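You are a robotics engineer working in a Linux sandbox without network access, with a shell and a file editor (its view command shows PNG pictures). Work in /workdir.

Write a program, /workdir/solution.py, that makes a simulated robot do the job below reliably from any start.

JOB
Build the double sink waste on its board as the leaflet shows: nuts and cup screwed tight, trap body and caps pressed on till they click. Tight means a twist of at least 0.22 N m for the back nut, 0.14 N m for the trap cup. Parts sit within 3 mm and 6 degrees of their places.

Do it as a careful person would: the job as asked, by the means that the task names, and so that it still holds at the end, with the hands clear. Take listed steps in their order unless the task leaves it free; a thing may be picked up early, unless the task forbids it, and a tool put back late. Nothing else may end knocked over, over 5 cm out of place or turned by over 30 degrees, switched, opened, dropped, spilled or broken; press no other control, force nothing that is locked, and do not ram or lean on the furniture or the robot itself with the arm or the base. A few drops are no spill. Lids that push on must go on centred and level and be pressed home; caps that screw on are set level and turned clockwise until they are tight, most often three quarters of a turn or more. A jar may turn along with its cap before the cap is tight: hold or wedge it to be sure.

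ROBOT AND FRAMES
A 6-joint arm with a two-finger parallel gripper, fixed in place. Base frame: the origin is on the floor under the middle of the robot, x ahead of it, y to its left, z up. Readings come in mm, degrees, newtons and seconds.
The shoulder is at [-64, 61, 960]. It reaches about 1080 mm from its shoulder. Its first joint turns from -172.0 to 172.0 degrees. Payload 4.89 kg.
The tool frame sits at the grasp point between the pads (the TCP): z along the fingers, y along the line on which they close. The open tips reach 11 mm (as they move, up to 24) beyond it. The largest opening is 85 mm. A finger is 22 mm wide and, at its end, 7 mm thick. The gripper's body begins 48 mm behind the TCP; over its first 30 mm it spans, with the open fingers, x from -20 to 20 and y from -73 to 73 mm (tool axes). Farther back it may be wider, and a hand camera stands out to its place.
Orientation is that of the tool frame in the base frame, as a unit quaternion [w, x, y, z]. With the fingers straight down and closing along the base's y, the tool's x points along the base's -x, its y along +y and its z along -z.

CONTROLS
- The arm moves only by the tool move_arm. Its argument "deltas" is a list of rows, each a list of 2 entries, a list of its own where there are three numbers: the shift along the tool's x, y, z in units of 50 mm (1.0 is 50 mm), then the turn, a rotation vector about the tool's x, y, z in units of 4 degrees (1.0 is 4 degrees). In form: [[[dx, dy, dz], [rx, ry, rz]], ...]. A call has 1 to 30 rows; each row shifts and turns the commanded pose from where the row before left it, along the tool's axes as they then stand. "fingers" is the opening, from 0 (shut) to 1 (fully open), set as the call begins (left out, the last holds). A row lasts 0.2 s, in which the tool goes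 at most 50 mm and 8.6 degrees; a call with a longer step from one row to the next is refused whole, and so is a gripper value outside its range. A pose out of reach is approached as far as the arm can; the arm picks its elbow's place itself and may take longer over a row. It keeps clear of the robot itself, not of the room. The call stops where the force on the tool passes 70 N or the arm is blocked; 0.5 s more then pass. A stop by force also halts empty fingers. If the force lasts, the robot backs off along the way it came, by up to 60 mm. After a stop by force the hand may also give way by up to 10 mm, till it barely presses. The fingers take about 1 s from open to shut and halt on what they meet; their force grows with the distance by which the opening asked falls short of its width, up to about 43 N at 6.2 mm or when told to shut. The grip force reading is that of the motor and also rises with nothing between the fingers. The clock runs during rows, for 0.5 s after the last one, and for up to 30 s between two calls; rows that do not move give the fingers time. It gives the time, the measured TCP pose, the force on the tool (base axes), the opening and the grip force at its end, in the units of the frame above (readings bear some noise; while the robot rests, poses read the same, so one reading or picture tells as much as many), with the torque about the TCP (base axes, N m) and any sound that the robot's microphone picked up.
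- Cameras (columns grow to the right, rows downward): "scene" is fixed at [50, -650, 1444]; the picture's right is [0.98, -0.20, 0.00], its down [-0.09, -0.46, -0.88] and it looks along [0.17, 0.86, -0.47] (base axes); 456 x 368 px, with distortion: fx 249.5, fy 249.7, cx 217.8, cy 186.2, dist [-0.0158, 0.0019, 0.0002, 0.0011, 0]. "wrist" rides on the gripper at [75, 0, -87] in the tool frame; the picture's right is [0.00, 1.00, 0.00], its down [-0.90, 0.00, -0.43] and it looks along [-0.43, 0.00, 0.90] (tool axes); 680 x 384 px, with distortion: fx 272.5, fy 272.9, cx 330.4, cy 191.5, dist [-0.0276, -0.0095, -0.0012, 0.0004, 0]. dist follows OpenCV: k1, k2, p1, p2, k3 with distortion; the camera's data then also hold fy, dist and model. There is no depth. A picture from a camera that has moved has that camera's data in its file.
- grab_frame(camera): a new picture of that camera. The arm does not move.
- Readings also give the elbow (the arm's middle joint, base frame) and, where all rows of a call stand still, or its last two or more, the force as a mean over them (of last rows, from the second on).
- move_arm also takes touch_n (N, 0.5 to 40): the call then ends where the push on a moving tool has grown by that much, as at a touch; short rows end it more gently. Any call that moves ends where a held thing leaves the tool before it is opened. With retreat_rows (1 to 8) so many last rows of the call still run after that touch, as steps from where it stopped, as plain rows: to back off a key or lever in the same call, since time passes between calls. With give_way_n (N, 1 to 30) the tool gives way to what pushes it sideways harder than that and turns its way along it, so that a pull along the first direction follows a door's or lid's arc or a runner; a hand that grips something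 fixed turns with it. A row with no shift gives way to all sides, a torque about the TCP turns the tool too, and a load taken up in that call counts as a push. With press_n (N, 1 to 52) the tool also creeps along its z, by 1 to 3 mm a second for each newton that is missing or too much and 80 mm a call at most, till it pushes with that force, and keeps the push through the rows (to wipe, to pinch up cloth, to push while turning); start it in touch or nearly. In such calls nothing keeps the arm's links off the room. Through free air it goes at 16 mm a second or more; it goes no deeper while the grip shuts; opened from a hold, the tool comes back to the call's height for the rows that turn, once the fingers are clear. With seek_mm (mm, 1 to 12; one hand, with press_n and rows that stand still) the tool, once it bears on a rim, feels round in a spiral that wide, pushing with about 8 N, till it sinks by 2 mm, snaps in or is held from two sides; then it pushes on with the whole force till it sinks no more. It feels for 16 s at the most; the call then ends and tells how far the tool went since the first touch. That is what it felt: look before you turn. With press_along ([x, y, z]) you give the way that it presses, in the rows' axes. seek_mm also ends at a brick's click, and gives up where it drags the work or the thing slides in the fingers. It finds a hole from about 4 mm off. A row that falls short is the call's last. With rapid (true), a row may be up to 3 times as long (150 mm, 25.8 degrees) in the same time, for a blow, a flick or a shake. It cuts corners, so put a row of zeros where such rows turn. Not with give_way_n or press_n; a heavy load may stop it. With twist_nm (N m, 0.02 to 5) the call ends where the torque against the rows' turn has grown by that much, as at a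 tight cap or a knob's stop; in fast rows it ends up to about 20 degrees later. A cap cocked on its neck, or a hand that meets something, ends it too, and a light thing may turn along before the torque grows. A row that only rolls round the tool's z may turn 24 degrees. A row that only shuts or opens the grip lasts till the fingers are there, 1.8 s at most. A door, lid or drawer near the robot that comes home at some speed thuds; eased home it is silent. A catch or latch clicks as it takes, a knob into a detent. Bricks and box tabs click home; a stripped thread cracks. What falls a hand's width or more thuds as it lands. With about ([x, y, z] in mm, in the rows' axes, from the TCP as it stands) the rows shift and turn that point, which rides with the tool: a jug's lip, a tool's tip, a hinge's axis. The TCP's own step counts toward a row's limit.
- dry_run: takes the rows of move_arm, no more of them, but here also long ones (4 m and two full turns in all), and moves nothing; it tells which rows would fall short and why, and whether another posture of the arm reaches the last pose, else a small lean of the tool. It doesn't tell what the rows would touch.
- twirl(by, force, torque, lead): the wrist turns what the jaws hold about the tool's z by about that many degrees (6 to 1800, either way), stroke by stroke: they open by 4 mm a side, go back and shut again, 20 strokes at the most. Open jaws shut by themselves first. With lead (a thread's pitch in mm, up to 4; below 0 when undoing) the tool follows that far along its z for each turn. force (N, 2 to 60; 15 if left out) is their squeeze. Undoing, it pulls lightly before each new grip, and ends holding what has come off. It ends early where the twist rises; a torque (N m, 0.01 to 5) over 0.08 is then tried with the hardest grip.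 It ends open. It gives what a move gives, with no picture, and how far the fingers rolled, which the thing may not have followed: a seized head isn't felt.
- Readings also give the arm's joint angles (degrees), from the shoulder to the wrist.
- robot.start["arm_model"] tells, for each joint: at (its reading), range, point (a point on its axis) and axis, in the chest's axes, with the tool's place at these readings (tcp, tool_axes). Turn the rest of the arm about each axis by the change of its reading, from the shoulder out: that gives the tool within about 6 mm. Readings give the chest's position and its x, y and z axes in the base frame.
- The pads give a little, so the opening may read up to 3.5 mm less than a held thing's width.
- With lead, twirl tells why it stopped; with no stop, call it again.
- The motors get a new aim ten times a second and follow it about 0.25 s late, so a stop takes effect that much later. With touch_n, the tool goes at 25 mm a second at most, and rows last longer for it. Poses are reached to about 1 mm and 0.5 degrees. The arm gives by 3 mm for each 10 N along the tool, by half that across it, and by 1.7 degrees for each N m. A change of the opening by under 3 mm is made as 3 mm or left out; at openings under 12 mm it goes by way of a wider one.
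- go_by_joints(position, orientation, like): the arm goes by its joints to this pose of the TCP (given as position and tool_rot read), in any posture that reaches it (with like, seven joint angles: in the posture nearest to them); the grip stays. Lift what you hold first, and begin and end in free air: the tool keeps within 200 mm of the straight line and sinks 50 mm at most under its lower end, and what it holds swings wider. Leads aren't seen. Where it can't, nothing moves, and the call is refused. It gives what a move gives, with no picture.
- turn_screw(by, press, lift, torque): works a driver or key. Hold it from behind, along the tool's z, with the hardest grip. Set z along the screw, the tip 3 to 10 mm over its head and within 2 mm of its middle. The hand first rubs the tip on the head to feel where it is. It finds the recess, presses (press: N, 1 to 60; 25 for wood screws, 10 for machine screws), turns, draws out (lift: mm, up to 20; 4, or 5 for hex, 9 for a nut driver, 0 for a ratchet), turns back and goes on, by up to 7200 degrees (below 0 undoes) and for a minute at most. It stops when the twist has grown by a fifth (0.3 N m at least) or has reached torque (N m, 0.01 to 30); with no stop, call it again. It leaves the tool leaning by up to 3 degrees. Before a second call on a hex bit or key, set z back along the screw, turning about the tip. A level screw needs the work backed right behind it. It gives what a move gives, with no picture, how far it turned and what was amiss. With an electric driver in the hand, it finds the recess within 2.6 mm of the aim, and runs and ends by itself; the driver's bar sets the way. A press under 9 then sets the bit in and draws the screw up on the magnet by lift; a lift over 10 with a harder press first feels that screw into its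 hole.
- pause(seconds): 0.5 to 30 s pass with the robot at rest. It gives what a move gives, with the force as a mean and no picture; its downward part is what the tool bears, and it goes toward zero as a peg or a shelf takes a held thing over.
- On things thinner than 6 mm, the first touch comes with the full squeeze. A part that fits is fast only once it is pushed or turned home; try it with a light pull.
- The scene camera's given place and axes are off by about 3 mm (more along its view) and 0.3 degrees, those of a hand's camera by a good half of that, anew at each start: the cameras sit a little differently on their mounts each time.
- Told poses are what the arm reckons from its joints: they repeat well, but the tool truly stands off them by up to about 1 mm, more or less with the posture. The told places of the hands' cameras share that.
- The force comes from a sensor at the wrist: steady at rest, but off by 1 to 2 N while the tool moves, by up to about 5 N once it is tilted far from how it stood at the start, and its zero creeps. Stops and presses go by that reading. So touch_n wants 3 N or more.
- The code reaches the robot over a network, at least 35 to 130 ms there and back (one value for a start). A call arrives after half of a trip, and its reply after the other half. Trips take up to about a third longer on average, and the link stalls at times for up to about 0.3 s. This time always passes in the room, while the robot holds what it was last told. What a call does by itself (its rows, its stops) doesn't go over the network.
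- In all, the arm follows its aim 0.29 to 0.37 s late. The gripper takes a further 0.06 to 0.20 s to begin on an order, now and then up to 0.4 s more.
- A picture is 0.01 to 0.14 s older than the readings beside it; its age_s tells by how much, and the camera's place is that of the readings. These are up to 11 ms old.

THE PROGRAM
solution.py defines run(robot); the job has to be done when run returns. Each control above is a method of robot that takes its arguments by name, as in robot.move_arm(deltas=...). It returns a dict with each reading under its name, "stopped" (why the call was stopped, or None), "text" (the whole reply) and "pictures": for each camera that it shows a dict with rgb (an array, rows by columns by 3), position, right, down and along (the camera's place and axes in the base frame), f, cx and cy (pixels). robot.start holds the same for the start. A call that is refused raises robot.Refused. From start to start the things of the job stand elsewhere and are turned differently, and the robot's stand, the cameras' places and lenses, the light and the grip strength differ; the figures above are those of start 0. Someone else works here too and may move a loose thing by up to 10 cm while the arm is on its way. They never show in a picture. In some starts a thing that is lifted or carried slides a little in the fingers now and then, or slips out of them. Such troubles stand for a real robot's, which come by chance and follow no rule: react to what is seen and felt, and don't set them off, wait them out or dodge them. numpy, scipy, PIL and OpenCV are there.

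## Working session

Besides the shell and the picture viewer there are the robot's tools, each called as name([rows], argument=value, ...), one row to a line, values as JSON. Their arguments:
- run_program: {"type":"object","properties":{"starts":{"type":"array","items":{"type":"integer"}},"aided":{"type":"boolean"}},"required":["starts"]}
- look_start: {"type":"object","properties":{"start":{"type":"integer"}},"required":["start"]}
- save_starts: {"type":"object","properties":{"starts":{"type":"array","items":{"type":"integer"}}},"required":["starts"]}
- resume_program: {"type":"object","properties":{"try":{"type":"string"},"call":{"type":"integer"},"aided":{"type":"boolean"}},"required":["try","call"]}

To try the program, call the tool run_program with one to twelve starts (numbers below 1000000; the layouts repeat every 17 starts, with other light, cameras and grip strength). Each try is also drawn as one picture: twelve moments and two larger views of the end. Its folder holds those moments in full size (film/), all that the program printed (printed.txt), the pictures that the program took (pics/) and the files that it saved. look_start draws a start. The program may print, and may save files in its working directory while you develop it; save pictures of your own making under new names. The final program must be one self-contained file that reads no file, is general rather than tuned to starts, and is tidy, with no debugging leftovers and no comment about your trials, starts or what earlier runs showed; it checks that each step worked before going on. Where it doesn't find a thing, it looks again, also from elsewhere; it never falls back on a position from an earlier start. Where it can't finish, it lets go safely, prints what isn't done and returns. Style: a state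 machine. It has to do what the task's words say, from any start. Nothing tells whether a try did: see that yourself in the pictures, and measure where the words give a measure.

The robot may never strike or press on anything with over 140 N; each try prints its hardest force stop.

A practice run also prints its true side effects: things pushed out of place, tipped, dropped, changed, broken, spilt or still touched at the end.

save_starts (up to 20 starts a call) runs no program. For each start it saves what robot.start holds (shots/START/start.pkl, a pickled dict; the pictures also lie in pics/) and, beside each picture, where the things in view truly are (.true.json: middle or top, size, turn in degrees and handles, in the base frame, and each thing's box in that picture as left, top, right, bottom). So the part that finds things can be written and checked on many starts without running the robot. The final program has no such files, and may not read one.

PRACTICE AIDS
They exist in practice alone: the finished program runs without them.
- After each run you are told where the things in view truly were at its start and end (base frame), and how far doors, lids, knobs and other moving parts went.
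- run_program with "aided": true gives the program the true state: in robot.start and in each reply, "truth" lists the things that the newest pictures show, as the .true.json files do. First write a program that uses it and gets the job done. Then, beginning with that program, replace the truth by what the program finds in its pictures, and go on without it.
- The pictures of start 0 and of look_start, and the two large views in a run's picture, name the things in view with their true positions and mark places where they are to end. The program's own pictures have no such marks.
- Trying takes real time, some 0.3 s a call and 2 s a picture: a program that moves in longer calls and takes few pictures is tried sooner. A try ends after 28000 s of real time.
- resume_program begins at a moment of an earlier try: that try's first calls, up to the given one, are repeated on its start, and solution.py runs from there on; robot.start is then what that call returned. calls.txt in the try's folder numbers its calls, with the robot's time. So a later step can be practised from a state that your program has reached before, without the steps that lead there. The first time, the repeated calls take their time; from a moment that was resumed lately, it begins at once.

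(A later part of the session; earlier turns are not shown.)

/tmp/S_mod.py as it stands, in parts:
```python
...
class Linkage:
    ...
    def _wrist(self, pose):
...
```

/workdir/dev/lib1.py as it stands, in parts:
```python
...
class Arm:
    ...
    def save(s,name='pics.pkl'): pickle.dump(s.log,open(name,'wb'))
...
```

View /workdir/runs/061_start160/film.png

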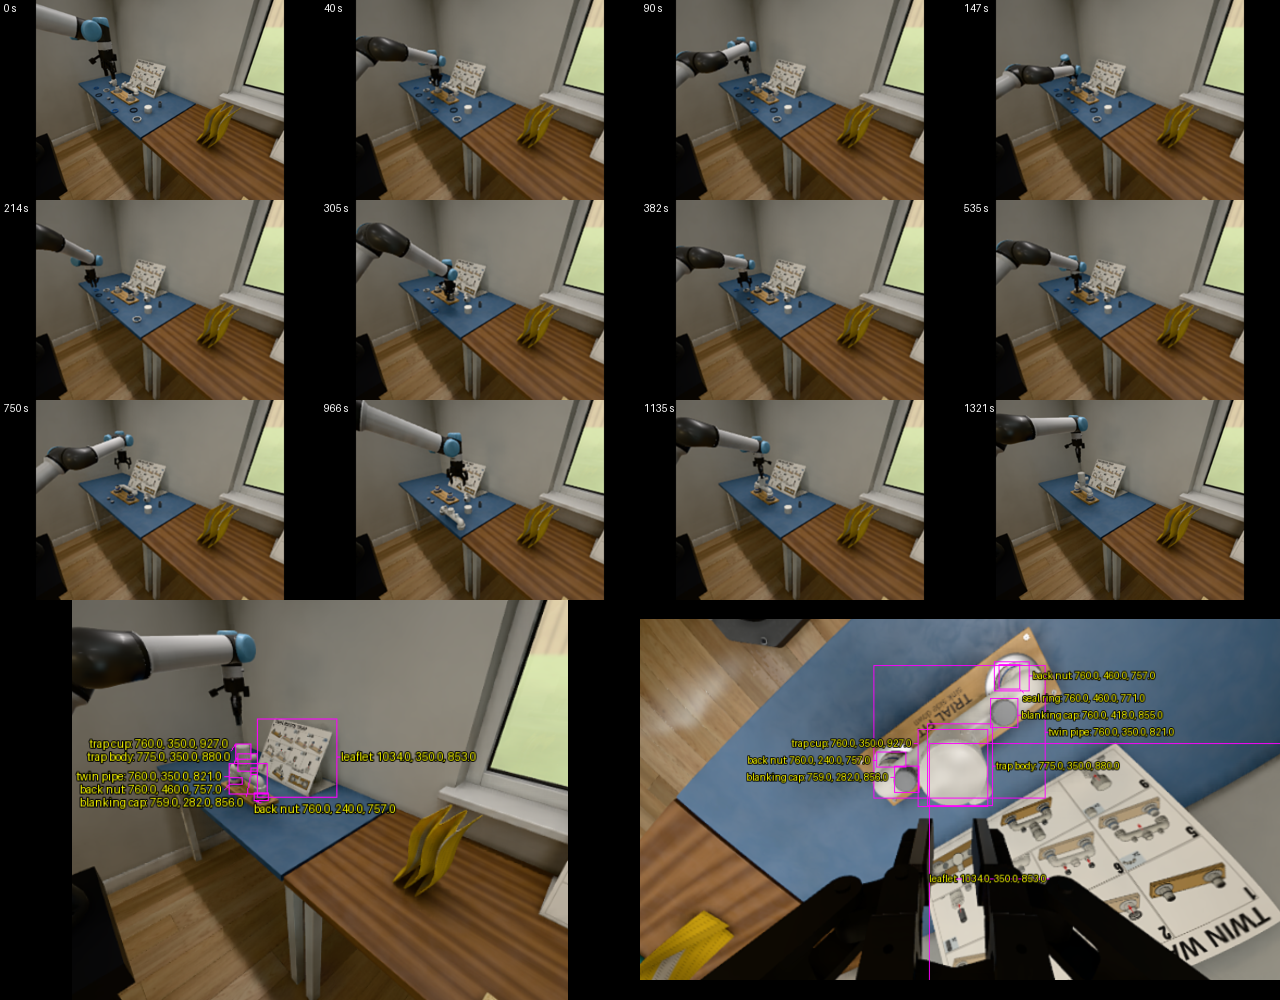

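```bash
cd /workdir && ls runs/061_start160/pics | grep png | tr '\n' ' '; echo; awk '{printf "%s:%s:%s ", $1,$2,substr($4,1,2)}' runs/061_start160/calls.txt | fold -w 220 | sed -n 12,32p; sed -n 1300,1739p solution.py
```

```text
000_scene.png 000_wrist.png 003_wrist.png 007_wrist.png 009_wrist.png 012_wrist.png 014_wrist.png 017_wrist.png 019_wrist.png 022_wrist.png 024_wrist.png 034_wrist.png 036_wrist.png 039_wrist.png 041_wrist.png 044_wrist.png 046_wrist.png 048_wrist.png 053_wrist.png 055_wrist.png 059_wrist.png 062_wrist.png 066_wrist.png 070_wrist.png 083_wrist.png 086_wrist.png 103_wrist.png 106_wrist.png 126_wrist.png 129_wrist.png 158_wrist.png 161_wrist.png 213_wrist.png 216_wrist.png 225_wrist.png 228_wrist.png 230_wrist.png 233_wrist.png 236_wrist.png 238_wrist.png 240_wrist.png 242_wrist.png 244_wrist.png 247_wrist.png 251_wrist.png 297_wrist.png 300_wrist.png 319_wrist.png 322_wrist.png 332_wrist.png 334_wrist.png 336_wrist.png 341_wrist.png 343_wrist.png 345_wrist.png 347_wrist.png 349_wrist.png 351_wrist.png 354_wrist.png 357_wrist.png 376_wrist.png 379_wrist.png 397_wrist.png 399_wrist.png 401_wrist.png 405_wrist.png 407_wrist.png 409_wrist.png 411_wrist.png 413_wrist.png 415_wrist.png 432_wrist.png 434_wrist.png 436_wrist.png 441_wrist.png 443_wrist.png 445_wrist.png 447_wrist.png 449_wrist.png 451_wrist.png 469_wrist.png 471_wrist.png 473_wrist.png 478_wrist.png 480_wrist.png 482_wrist.png 484_wrist.png 486_wrist.png 488_wrist.png 491_wrist.png 494_wrist.png 512_wrist.png 515_wrist.png 534_wrist.png 537_wrist.png 555_wrist.png 558_wrist.png 571_wrist.png 573_wrist.png 582_wrist.png 585_wrist.png 604_wrist.png 607_wrist.png 
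:mo 200:425.5:gr 201:427.9:mo 202:428.0:gr 203:430.4:mo 204:430.4:gr 205:432.8:mo 206:432.9:gr 207:435.4:mo 208:435.4:gr 209:442.9:mo 210:446.2:mo 211:446.3:gr 212:447.3:mo 213:449.3:mo 214:449.3:gr 215:451.6:mo 216:452.
8:mo 217:454.4:mo 218:455.6:mo 219:456.8:mo 220:458.1:mo 221:459.3:mo 222:460.4:mo 223:464.9:mo 224:466.4:mo 225:467.4:mo 226:469.3:mo 227:471.5:mo 228:478.3:mo 229:480.4:mo 230:482.2:mo 231:483.1:mo 232:486.9:mo 233:489
.1:mo 234:495.9:mo 235:498.0:mo 236:499.4:mo 237:500.3:mo 238:504.1:mo 239:505.8:mo 240:512.6:mo 241:514.7:mo 242:516.1:mo 243:517.0:mo 244:520.8:mo 245:523.0:mo 246:528.0:mo 247:534.7:mo 248:535.6:mo 249:537.1:mo 250:53
8.4:mo 251:540.0:mo 252:541.1:mo 253:543.0:mo 254:544.4:mo 255:548.7:mo 256:551.8:mo 257:551.8:gr 258:552.9:mo 259:554.4:mo 260:554.5:gr 261:556.8:mo 262:557.9:mo 263:559.5:mo 264:561.0:mo 265:562.2:mo 266:563.5:mo 267:5
64.9:mo 268:569.0:mo 269:570.5:mo 270:571.7:mo 271:573.3:mo 272:574.5:mo 273:576.3:mo 274:579.0:mo 275:580.4:mo 276:584.8:mo 277:587.8:mo 278:587.9:gr 279:589.0:mo 280:590.7:mo 281:590.8:gr 282:593.1:mo 283:594.2:mo 284:
596.5:mo 285:598.1:mo 286:600.2:mo 287:601.8:mo 288:603.0:mo 289:606.5:mo 290:606.6:gr 291:609.8:mo 292:609.8:gr 293:613.0:mo 294:613.1:gr 295:620.2:mo 296:621.1:mo 297:627.1:mo 298:627.1:gr 299:629.6:mo 300:629.6:gr 301
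:632.1:mo 302:632.2:gr 303:634.6:mo 304:634.7:gr 305:637.1:mo 306:637.1:gr 307:639.5:mo 308:639.6:gr 309:645.4:mo 310:648.6:mo 311:648.7:gr 312:649.7:mo 313:651.3:mo 314:651.4:gr 315:653.9:mo 316:655.0:mo 317:656.7:mo 31
8:657.8:mo 319:659.0:mo 320:660.4:mo 321:661.5:mo 322:665.2:mo 323:666.8:mo 324:668.0:mo 325:669.3:mo 326:670.4:mo 327:672.3:mo 328:675.0:mo 329:676.4:mo 330:678.0:mo 331:680.8:mo 332:680.8:gr 333:682.0:mo 334:684.2:mo 3
35:684.2:gr 336:686.7:mo 337:687.8:mo 338:693.4:mo 339:694.5:mo 340:695.7:mo 341:697.1:mo 342:699.0:mo 343:700.5:mo 344:702.1:mo 345:703.9:mo 346:704.9:mo 347:707.2:mo 348:709.2:mo 349:710.3:mo 350:711.3:mo 351:713.2:mo 
352:713.3:gr 353:716.5:mo 354:716.6:gr 355:719.8:mo 356:719.8:gr 357:750.3:mo 358:752.8:mo 359:752.9:gr 360:755.3:mo 361:755.4:gr 362:757.7:mo 363:757.8:gr 364:760.2:mo 365:760.2:gr 366:762.6:mo 367:762.7:gr 368:765.1:mo
 369:765.2:gr 370:788.7:mo 371:793.5:mo 372:794.7:mo 373:797.5:mo 374:799.0:mo 375:800.4:mo 376:805.2:mo 377:810.8:mo 378:814.3:mo 379:815.6:mo 380:817.9:mo 381:819.3:mo 382:820.4:mo 383:822.0:mo 384:824.9:mo 385:825.0:g
r 386:828.2:mo 387:828.3:gr 388:831.5:mo 389:831.5:gr 390:856.4:mo 391:857.4:mo 392:859.9:mo 393:859.9:gr 394:862.3:mo 395:862.4:gr 396:864.8:mo 397:864.9:gr 398:867.3:mo 399:867.4:gr 400:869.7:mo 401:869.8:gr 402:872.2:
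mo 403:872.3:gr 404:893.0:mo 405:897.8:mo 406:898.8:mo 407:901.7:mo 408:903.9:mo 409:905.1:mo 410:916.8:mo 411:919.0:mo 412:923.8:mo 413:926.7:mo 414:928.0:mo 415:930.3:mo 416:931.9:mo 417:933.0:mo 418:934.4:mo 419:938.4
:mo 420:938.4:gr 421:941.6:mo 422:941.7:gr 423:944.9:mo 424:944.9:gr 425:966.0:mo 426:967.0:mo 427:969.4:mo 428:969.5:gr 429:971.9:mo 430:972.0:gr 431:974.4:mo 432:974.4:gr 433:976.9:mo 434:976.9:gr 435:979.3:mo 436:979.
4:gr 437:981.8:mo 438:981.8:gr 439:995.9:mo 440:999.0:mo 441:999.1:gr 442:1000.2:mo 443:1002.3:mo 444:1002.4:gr 445:1004.8:mo 446:1005.9:mo 447:1009.5:mo 448:1010.9:mo 449:1013.6:mo 450:1015.0:mo 451:1018.5:mo 452:1020.0
:mo 453:1021.2:mo 454:1022.5:mo 455:1023.7:mo 456:1025.5:mo 457:1028.2:mo 458:1029.4:mo 459:1031.8:mo 460:1037.4:mo 461:1037.5:gr 462:1038.5:mo 463:1040.5:mo 464:1040.5:gr 465:1042.4:mo 466:1043.5:mo 467:1045.9:mo 468:10
47.0:mo 469:1048.8:mo 470:1050.4:mo 471:1051.7:mo 472:1054.7:mo 473:1056.2:mo 474:1057.4:mo 475:1058.9:mo 476:1060.1:mo 477:1061.7:mo 478:1064.4:mo 479:1065.6:mo 480:1069.0:mo 481:1075.5:mo 482:1075.6:gr 483:1076.6:mo 48
4:1078.5:mo 485:1078.6:gr 486:1080.4:mo 487:1081.6:mo 488:1084.5:mo 489:1085.6:mo 490:1087.4:mo 491:1088.8:mo 492:1089.9:mo 493:1092.7:mo 494:1094.0:mo 495:1095.2:mo 496:1096.8:mo 497:1098.0:mo 498:1099.7:mo 499:1102.4:m
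o 500:1103.6:mo 501:1106.7:mo 502:1110.2:mo 503:1110.3:gr 504:1111.9:mo 505:1113.6:mo 506:1113.7:gr 507:1116.8:mo 508:1117.9:mo 509:1123.4:mo 510:1125.3:mo 511:1127.1:mo 512:1130.6:mo 513:1131.8:mo 514:1135.3:mo 515:1136
.9:mo 516:1138.0:mo 517:1140.4:mo 518:1140.4:gr 519:1146.4:mo 520:1146.5:gr 521:1149.9:mo 522:1152.0:mo 523:1153.7:mo 524:1156.5:mo 525:1157.5:mo 526:1158.4:mo 527:1162.8:mo 528:1169.2:mo 529:1169.3:gr 530:1170.3:mo 531:
1172.2:mo 532:1172.3:gr 533:1173.9:mo 534:1175.0:mo 535:1177.5:mo 536:1179.6:mo 537:1181.6:mo 538:1183.8:mo 539:1185.0:mo 540:1188.4:mo 541:1189.8:mo 542:1190.9:mo 543:1192.2:mo 544:1193.4:mo 545:1195.2:mo 546:1197.9:mo 

    # ------------------------------------------------------------ moving and looking

    def go(self, *goals, **options):
        if not self.arm.move(*goals, **options):
            raise Setback(f"the arm did not get through: {self.arm.stopped or 'out of reach'}")

    def travel(self, goal, gap=None):
        """Goes to the goal over everything in between, setting the opening on the way."""
        arm = self.arm
        grip = self.grip if arm.holding else None
        route = self.scene.plan_route(arm.aim, goal, max(arm.gap, gap or 0), grip)
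        for k, (before, pose) in enumerate(zip([arm.aim] + route, route[:-1])):
            if k == 2 or np.linalg.norm(pose.at - before.at) > 0.5:
                self.go(pose, step=30 if grip else 45, gap=gap if k == 2 else None)
        if np.linalg.norm(goal.at - route[-2].at) > 0.5:
            self.go(goal, step=10, touch_n=10)

    def carry(self, goal):
        """Takes the held part to the goal, no higher than it has to be on the way."""
        stage = self.scene.plan_stage(self.arm.aim, goal, self.grip)
        if stage:
            self.travel(stage)
        self.travel(goal)

    def lower(self, goal, touch=5, step=4):
        """Goes down to the goal, making up for the arm's slack. Tells whether something was met on the way."""
        arm = self.arm
        slack, turn = arm.aim.at - arm.pose.at, arm.aim.yaw - arm.pose.yaw
        goal = goal.moved(slack, turn)
        return not arm.move(goal.raised_to(max(goal.at[2], arm.aim.at[2] - 3)), goal, step=step, touch_n=touch)

    def rise(self, height):
        arm = self.arm
        goal = arm.aim.raised_to(arm.pose.at[2] + height)
        while not self.linkage.can_reach(goal, 2) and goal.at[2] > arm.pose.at[2] + 5:
            goal = goal.moved(-5 * UP)
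        self.go(goal, step=15)

    def look(self):
        return View(self.arm.picture(), self.arm.pose, self.arm.gap, self.mount)

    def polar(self, azimuth, radius, height, lean=0):
        at = at_height(self.linkage.hub + radius * heading(azimuth), USUAL_TABLE_HEIGHT + height)
        return Pose(at, azimuth, lean_toward(azimuth, lean))

    def look_round(self, skew=0):
        views = []
        for azimuth, radius, lean in SURVEY_STOPS:
            pose = self.polar(self.linkage.azimuth(self.scene.middle) + azimuth + skew, radius, 295, lean)
            if not views and self.scene.edge is not None:
                self.travel(pose, FULL_GAP)
            self.go(pose)
            views.append(self.look())
        return views

    def look_at(self, point, height, skew, stand_back=0.0):
        """A view of the point from this height above the table, the hand turned by skew from straight outward."""
        yaw = self.linkage.swing(point) + skew
        pose = Pose(at_height(point, self.scene.table + height) - stand_back * heading(yaw), yaw)
        self.travel(self.scene.above_all(pose), FULL_GAP)
        return self.look()

    def masked(self, views, sought):
        """The views without the other parts, but for low rings of another colour, on which this one may lie."""
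        others = [part for part in self.scene.parts(sought) if part.kind is sought.kind or part.kind.height > LOW_RING]
        return [view.without(others) for view in views]

    def inspect(self, guess):
        """Looks at a part from all sides, to tell how it lies. None if there is no such part."""
        height = guess.kind.height + 105
        views = [self.look_at(guess.centre, height, skew, height / 2) for skew in range(-150, 151, 60)]
        middle = at_height(guess.centre, self.scene.table)
        return fit_any_way(guess.kind, self.masked(views, guess), self.palette, middle)

    def locate(self, part):
        """Puts right the place of a part that lies under the hand. Tells how far off it was."""
        sighting = fit_part(part, self.masked([self.look()], part), self.palette)
        shift = apart(sighting.part.centre, part.centre)
        if sighting.share < 0.3 or shift > 9:
            raise Setback(f"the {part.kind.name} is not where it was")
        part.foot, part.yaw = sighting.part.foot, sighting.part.yaw
        return shift

    def feel_top(self, pose, top, gap, doubt=5.0):
        """Height of what the fingertips land on near this top; None if there is nothing."""
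        arm, pose = self.arm, pose.raised_to(top + tip_reach(gap))
        self.go(pose.raised_to(arm.aim.at[2]), gap=gap)
        if not (self.lower(pose.moved(doubt * UP), step=5) or self.lower(pose.moved(-doubt * UP), 4, 2)):
            return None
        return arm.pose.at[2] - tip_reach(gap)

    # ------------------------------------------------------------ states: finding things

    def find_board(self):
        """Looks down on the table from one place after another, till the two wastes are seen."""
        arm, linkage = self.arm, self.linkage
        start = linkage.azimuth(arm.pose.at)
        table = table_direction(self.robot.start["pictures"], linkage.hub)
        stops = [(skew, radius) for skew in (0, -15, 15, -35, 35, -60, 60, -90, 90) for radius in (720, 620)]
        self.go(arm.aim.raised_to(USUAL_TABLE_HEIGHT + 380), gap=FULL_GAP)
        for skew, radius in stops:
            azimuth = np.clip((start if table is None else table) + skew, -150, 150)
            here, reach = linkage.azimuth(arm.aim.at), apart(arm.aim.at, linkage.hub)
            self.go(*[self.polar(here + share * (azimuth - here), reach + share * (radius - reach), 380)
                      for share in np.linspace(0, 1, 2 + int(abs(azimuth - here) / 20))])
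            self.overview = self.look()
            tops = spot_wastes(self.overview)
            if tops is not None and self.measure_board(tops):
                return self.survey
        raise GiveUp("the board is not to be seen")

    def measure_board(self, tops):
        """Looks at both wastes from close by and from three sides, then feels their height."""
        back, views = Scene(self.linkage, tops).back, []
        overhead = self.linkage.within_reach(Pose(tops.mean(0) + 230 * UP, back))
        self.go(overhead)
        for point, height, turn in ((tops.mean(0), 110, 0), (tops[0], 70, 0), (tops[0], 70, -120), (tops[1], 70, -120),
                                    (tops[1], 70, 0), (tops[1], 70, 120), (tops[0], 70, 120), (tops[0], 70, 0)):
            self.go(Pose(point + height * UP, back + turn))
            views.append(self.look())
        tops, self.mount, share = calibrate(views, tops)
        rim = None
        if share > 0.7 and abs(apart(*tops) - WASTE_SPACING) < 3:
            rim = self.feel_top(Pose(tops[0], back + 90), tops[0][2], 26, doubt=14)
        self.rise(100)
        self.go(overhead, gap=FULL_GAP)
        if rim is None:
            self.mount = np.zeros(6)
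            return False
        self.mount[2] = tops[0][2] - 0.5 - rim
        tops[:, 2] = rim
        self.scene = Scene(self.linkage, tops)
        self.overview.remount(self.mount)
        return True

    def survey(self):
        """Finds the leaflet, the table's edge and the loose parts."""
        scene = self.scene
        views = self.look_round() + [self.overview]
        bare_board = np.array([scene.point(0, side, BOARD_HEIGHT) for side in range(-45, 46, 3)])
        self.palette = Palette(views, self.overview, bare_board)
        scene.leaflet = find_leaflet(views, self.palette, scene.middle, scene.back)
        scene.edge = find_table_edge(views, self.palette, scene.middle)
        for kind in KINDS:
            model = Part(kind, scene.middle)
            for sighting in find_parts([model], self.masked(views, model), self.palette, 560, scene.is_open):
                if not scene.missing(kind):
                    break
                if sighting.share < 0.85 or kind is BODY:
                    close = [self.look_at(sighting.part.foot, kind.height + 100, skew) for skew in (-45, 45)]
                    sighting = fit_part(sighting.part, self.masked(close, model), self.palette)
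                if sighting.share > 0.6:
                    scene.loose.append(sighting.part)
        return self.choose

    def search(self):
        """Looks for a missing part, however it lies: first where it was last seen, then farther and farther off."""
        scene, kind = self.scene, self.sought
        last_seen, self.last_seen = self.last_seen, None
        for attempt, skew in enumerate((0, 7, -14, 14)):
            if attempt == 0 and last_seen is not None:
                middle, half_width = at_height(last_seen, scene.table), 220
                views = [self.look_at(middle, 240, turn) for turn in (-90, 0, 90)]
            else:
                middle, half_width = scene.middle, 640
                views = self.look_round(skew - 3 * self.vain_searches.count(kind))
            models = resting_models(kind, middle)
            sightings = find_parts(models, self.masked(views, models[0]), self.palette, half_width, scene.is_open)
            for sighting in sightings[:2]:
                part = self.inspect(sighting.part)
                if part and scene.is_open(part):
                    scene.loose.append(part)
                    return self.choose
        self.vain_searches.append(kind)
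        return self.choose

    # ------------------------------------------------------------ states: building

    def choose(self):
        """Takes up a part that is toppled, in the way or too far off, else the one for the leaflet's next step."""
        scene = self.scene
        self.part = self.grip = None
        if not self.steps:
            return self.finish
        self.rounds += 1
        if self.rounds > MOST_ROUNDS:
            raise GiveUp("the job does not get any further")
        for kind in KINDS:
            if scene.missing(kind) and self.vain_searches.count(kind) < (2 if kind is self.fit.kind else 1):
                self.sought = kind
                return self.search
        awkward = scene.awkward_parts()
        wanted = [part for part in scene.loose if part.kind is self.fit.kind and scene.plain_grip(part)]
        if not awkward and not wanted:
            raise GiveUp(f"there is no {self.fit.kind.name} that the hand can get at")
        self.moving_aside = bool(awkward)
        self.part = min(awkward or wanted, key=lambda part: apart(part.foot, self.linkage.hub))
        return self.pick

    def pick(self):
        """Takes the chosen part, after two looks from above that tell whether it is still there."""
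        scene, part, kind = self.scene, self.part, self.part.kind
        plan = None if self.moving_aside else scene.plain_grip(part, self.seat)
        if not plan:
            self.moving_aside = True
            plan = scene.any_grip(part)
        if not plan:
            raise GiveUp(f"there is no way to grip the {kind.name}")
        yaw, lean, self.swing = plan
        self.last_seen, planned_for = part.centre, part.yaw
        self.travel(hover(grip_pose(part, yaw, lean), part), part.width(yaw) + ROOM_ROUND_PART)
        if part.upright:
            self.locate(part)
        pose = grip_pose(part, yaw + (part.yaw - planned_for) * (kind is PIPE), lean)
        self.go_round_part(pose)
        if part.upright and self.locate(part) > 3:
            raise Setback(f"the {kind.name} has moved")
        self.take_hold(pose)
        scene.loose.remove(part)
        self.rise(25)
        return self.set_aside if self.moving_aside else self.put_on

    def go_round_part(self, pose):
        """Lowers the open fingers round the part, from just above it."""
        self.go(hover(pose, self.part).moved(-10 * UP))
        if self.lower(pose, 6 + np.linalg.norm(pose.lean) / 10, 5):
            self.scene.failed_yaws.append(pose.yaw)
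            raise Setback(f"the fingers met something on their way down to the {self.part.kind.name}")

    def take_hold(self, pose):
        arm, part, kind = self.arm, self.part, self.part.kind
        arm.set_gap(0)
        if abs(arm.gap - part.width(pose.yaw)) > (3 if part.upright else 5):
            self.scene.failed_yaws.append(pose.yaw)
            raise Setback(f"the grip on the {kind.name} is {arm.gap} mm wide")
        across = arm.axes[:, 1]
        part.foot = part.foot + across * ((arm.pose.at - grip_pose(part, arm.pose.yaw).at) @ across)
        self.grip = Grip(part, Pose(arm.pose.at, arm.pose.yaw, pose.lean))
        arm.holding = True

    def let_go(self):
        kind = self.part.kind
        self.arm.set_gap(self.grip.width + (9 if self.part.by_wall else ROOM_ROUND_PART - 2))
        self.rise(kind.height - kind.grip_level + 12)

    def set_aside(self):
        """Puts the held part on a free place. A toppled one is swung toward upright, and then looked at anew.

        An early touch means that something lies there, or, if it is the same at two places, that the part has slid.
        """
        arm, scene = self.arm, self.scene
        grip, early_touches = self.grip.swung(self.swing, scene.table), []
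        for _ in range(4):
            pose = scene.plan_spot(grip)
            if pose is None:
                break
            above = pose.moved(25 * UP)
            self.carry(scene.plan_route(above, above, grip.width, self.grip)[-2])
            touch = 5 + np.linalg.norm(pose.lean) / 20
            if self.lower(pose.moved(15 * UP), touch + 1, 5) or self.lower(pose.moved(-8 * UP), touch, 3):
                early = arm.pose.at[2] - pose.at[2]
                if early > 7 and all(abs(early - other) > 2 for other in early_touches):
                    early_touches.append(early)
                    scene.mark_blocked(grip.part_at(arm.pose))
                    self.rise(25)
                    continue
            part = grip.part_at(arm.pose)
            self.last_seen = part.centre
            self.let_go()
            if self.part.upright:
                scene.loose.append(Part(part.kind, at_height(part.foot, scene.table), part.yaw))
            return self.choose
        raise GiveUp("there is no free place on the table")

    def put_on(self):
        """Lowers the held part onto its seat and pushes it if it hangs. If it stays too high, it is lifted off again.

        A nut or the cup catches on its thread at once, so it is left on as soon as it is past the top of its seat.
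        """
        arm, scene, fit, seat = self.arm, self.scene, self.fit, self.seat
        home = self.grip.pose_for(seat.foot, scene.plan_turn(self.grip, seat))
        rest = home.moved((fit.rest - fit.home) * UP)
        self.carry(home.moved((fit.entry - fit.home + 20) * UP))
        self.go(home.moved((fit.entry - fit.home + 10) * UP), step=5)
        arm.clicked = False
        self.lower(rest.moved((0 if fit.kind is GASKET else -4) * UP), 5, 3)
        if fit.kind is not GASKET and arm.pose.at[2] > rest.at[2] + 2.5:
            arm.move(*[arm.aim] * 25, press_n=8)
        leeway = fit.entry - fit.rest - 4 if fit.torque else SLIDE
        if arm.pose.at[2] > rest.at[2] + leeway and not arm.clicked:
            self.rise(fit.entry - fit.rest + 15)
            raise Setback(f"the {fit.kind.name} does not go on")
        if fit.torque:
            self.free_turn = FREE_TURN
            return self.screw
        self.let_go()
        return self.square_outlet if fit.kind is BODY else self.check

    def square_outlet(self):
        """Looks whether the trap body's outlet points to the board's back, and turns it while it is still loose."""
        arm, seat = self.arm, self.seat
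        body = Part(BODY, seat.foot + (self.fit.rest - self.fit.home) * UP, seat.yaw)
        for _ in range(4):
            views = []
            for skew in (100, -100):
                self.go(Pose(body.foot + 125 * UP, seat.yaw + skew), gap=FULL_GAP)
                views.append(self.look())
            sighting = fit_part(body, self.masked(views, body), self.palette, plan=1, height=1)
            error = wrap(sighting.part.yaw - seat.yaw)
            if sighting.share < 0.4:
                break
            if abs(error) < 2.5:
                return self.check
            self.go(hover(grip_pose(body, seat.yaw + error / 2), body), gap=BODY.width + ROOM_ROUND_PART)
            self.lower(grip_pose(body, seat.yaw + error / 2))
            arm.set_gap(0)
            self.go(arm.aim.moved(turn=-error), turn=4)
            self.let_go()
        raise Setback("the outlet does not point to the back")

    def screw(self):
        """Turns the part clockwise, stroke by stroke, till it is tight."""
        arm, fit, seat = self.arm, self.fit, self.seat
        yaws = self.scene.yaws_at(seat.foot)
        first = grip_pose(Part(fit.kind, seat.foot + 1.5 * UP), yaws[-1])
        for _ in range(8):
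            arm.set_gap(fit.kind.width + 11)
            self.go(Pose(first.at, arm.aim.yaw))
            self.go(arm.aim.moved(turn=first.yaw - arm.aim.yaw), turn=20)
            slack = arm.twist
            arm.set_gap(0)
            if abs(arm.gap - fit.kind.width) > 2.5:
                raise Setback(f"the grip on the {fit.kind.name} is {arm.gap} mm wide")
            brisk = np.clip(self.free_turn, 0, arm.aim.yaw - yaws[3])
            self.free_turn -= brisk
            if all(arm.move(Pose(arm.aim.at, yaw), turn=pace, press_n=4, twist_nm=0.12)
                   for yaw, pace in ((arm.aim.yaw - brisk, 8), (yaws[3], 2)) if arm.aim.yaw - yaw > 2):
                continue
            last_yaw = max(arm.aim.yaw - 40, yaws[0])
            while arm.twist - slack < fit.torque and arm.aim.yaw > last_yaw:
                arm.move(arm.aim.moved(turn=-2))
            if arm.twist - slack >= fit.torque:
                self.let_go()
                return self.check
        self.let_go()
        raise Setback(f"the {fit.kind.name} does not get tight")

    def rub_down(self, pose, turn):
        """Rubs round on a gasket that hangs askew on the thread's shoulder, so that it drops."""
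        arm = self.arm
        self.feel_top(pose, self.scene.table + SHOULDER_HEIGHT, 43)
        arm.move(arm.aim.moved(turn=turn), turn=6, press_n=6)
        self.rise(self.scene.table + 110 - arm.pose.at[2])

    def check(self):
        """Presses the part home with the fingertips, and feels whether its top is where it belongs."""
        arm, scene, fit, seat = self.arm, self.scene, self.fit, self.seat
        top = seat.foot[2] + fit.kind.height
        pose = Pose(seat.foot, arm.aim.yaw)
        way = np.sign(self.linkage.swing(seat.foot) - pose.yaw) or 1
        for attempt, turn in enumerate((0, 60, 120, 30, 90, 150)):
            if attempt and fit.kind is GASKET:
                self.rub_down(pose.moved(turn=way * turn), -way * 60)
            felt = self.feel_top(pose.moved(turn=way * turn), top, fit.feel_gap)
            there = felt is not None and felt > top - 2.5
            if there and fit.push:
                arm.move(*[arm.aim] * 10, press_n=fit.push * (1 + 0.1 * attempt))
                felt = arm.pose.at[2] - tip_reach(arm.gap)
            self.rise(max(15, scene.table + 110 - arm.pose.at[2]))
            if not there:
                break
            if felt < top + 2 and (arm.clicked or not fit.clicks):
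                scene.built.append(seat)
                self.steps.pop(0)
                self.setbacks, self.rounds, self.last_seen, scene.failed_yaws = 0, 0, None, []
                return self.choose
        raise Setback(f"the {fit.kind.name} is not home")

    def recover(self):
        """Frees the hand after a setback, and forgets where the part was."""
        arm, scene, part = self.arm, self.scene, self.part
        if arm.holding:
            return self.set_aside
        if part is None:
            self.rise(40)
            return self.choose if self.palette else self.survey if scene else self.find_board
        if part in scene.loose:
            scene.loose.remove(part)
        self.vain_searches = []
        if self.grip:
            self.last_seen = arm.pose.at
        arm.set_gap(max(arm.gap, part.width(arm.pose.yaw) + ROOM_ROUND_PART))
        self.rise(max(PIPE.height / 2, scene.table + 130 - arm.pose.at[2]))
        near_seat = self.grip and part.kind is self.fit.kind and apart(arm.pose.at, self.seat.foot) < 60
        return self.take_off if near_seat else self.choose

    def take_off(self):
        """Feels for the part on its seat. Unless a light pull finds it fast, it is taken off for a fresh start."""
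        arm, scene, fit, seat, kind = self.arm, self.scene, self.fit, self.seat, self.fit.kind
        top, yaw = seat.foot[2] + kind.height, self.linkage.swing(seat.foot)
        above = at_height(seat.foot, top + fit.entry - fit.home + 45)
        for turn in (-45, 45):
            self.travel(Pose(above, yaw + turn), fit.feel_gap)
            felt = self.feel_top(arm.aim, top, fit.feel_gap)
            self.go(arm.aim.raised_to(above[2]))
            if felt is None or felt < top - 2.5:
                return self.choose
        self.part = Part(kind, at_height(seat.foot, felt - kind.height), seat.yaw)
        self.swing = self.free_turn = 0
        plan = scene.plain_grip(self.part)
        if plan and kind is not GASKET:
            pose = grip_pose(self.part, plan[0])
            self.go(pose.raised_to(above[2]), gap=kind.width + ROOM_ROUND_PART)
            self.go_round_part(pose)
            self.take_hold(pose)
            if arm.move(arm.aim.moved((fit.entry - fit.home + 15) * UP), step=2, touch_n=12):
                return self.set_aside
            arm.clicked = True
            self.let_go()
        return self.screw if fit.torque else self.check

    def finish(self):
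        """Puts down whatever is still held and takes the hand clear."""
        arm = self.arm
        try:
            if arm.holding:
                self.set_aside()
        except Exception as reason:
            print(f"set_aside: {reason}")
            if arm.holding:
                arm.holding = False
                arm.move(arm.aim.raised_to(self.scene.table), step=5, touch_n=6)
            arm.set_gap(arm.gap + ROOM_ROUND_PART)
        arm.move(self.linkage.within_reach(arm.aim.raised_to(max(arm.aim.at[2], USUAL_TABLE_HEIGHT + 340))))
        return None


def run(robot):
    Job(robot).run()
```

```bash
cd /workdir && python - <<'P'
from PIL import Image, ImageDraw
d='runs/061_start160/pics/'
ids=[213,225,247,297,319,332,354,376,397,432,469,491,512,534,555,582]
W,H=453,256
M=Image.new('RGB',(W*4,H*4))
for k,i in enumerate(ids):
    im=Image.open(f'{d}{i:03d}_wrist.png').convert('RGB').resize((W,H))
    ImageDraw.Draw(im).text((4,4),str(i),fill=(255,255,0))
    M.paste(im,(k%4*W,k//4*H))
M.save('/tmp/m160.png')
P
```

```text
(no output)
```

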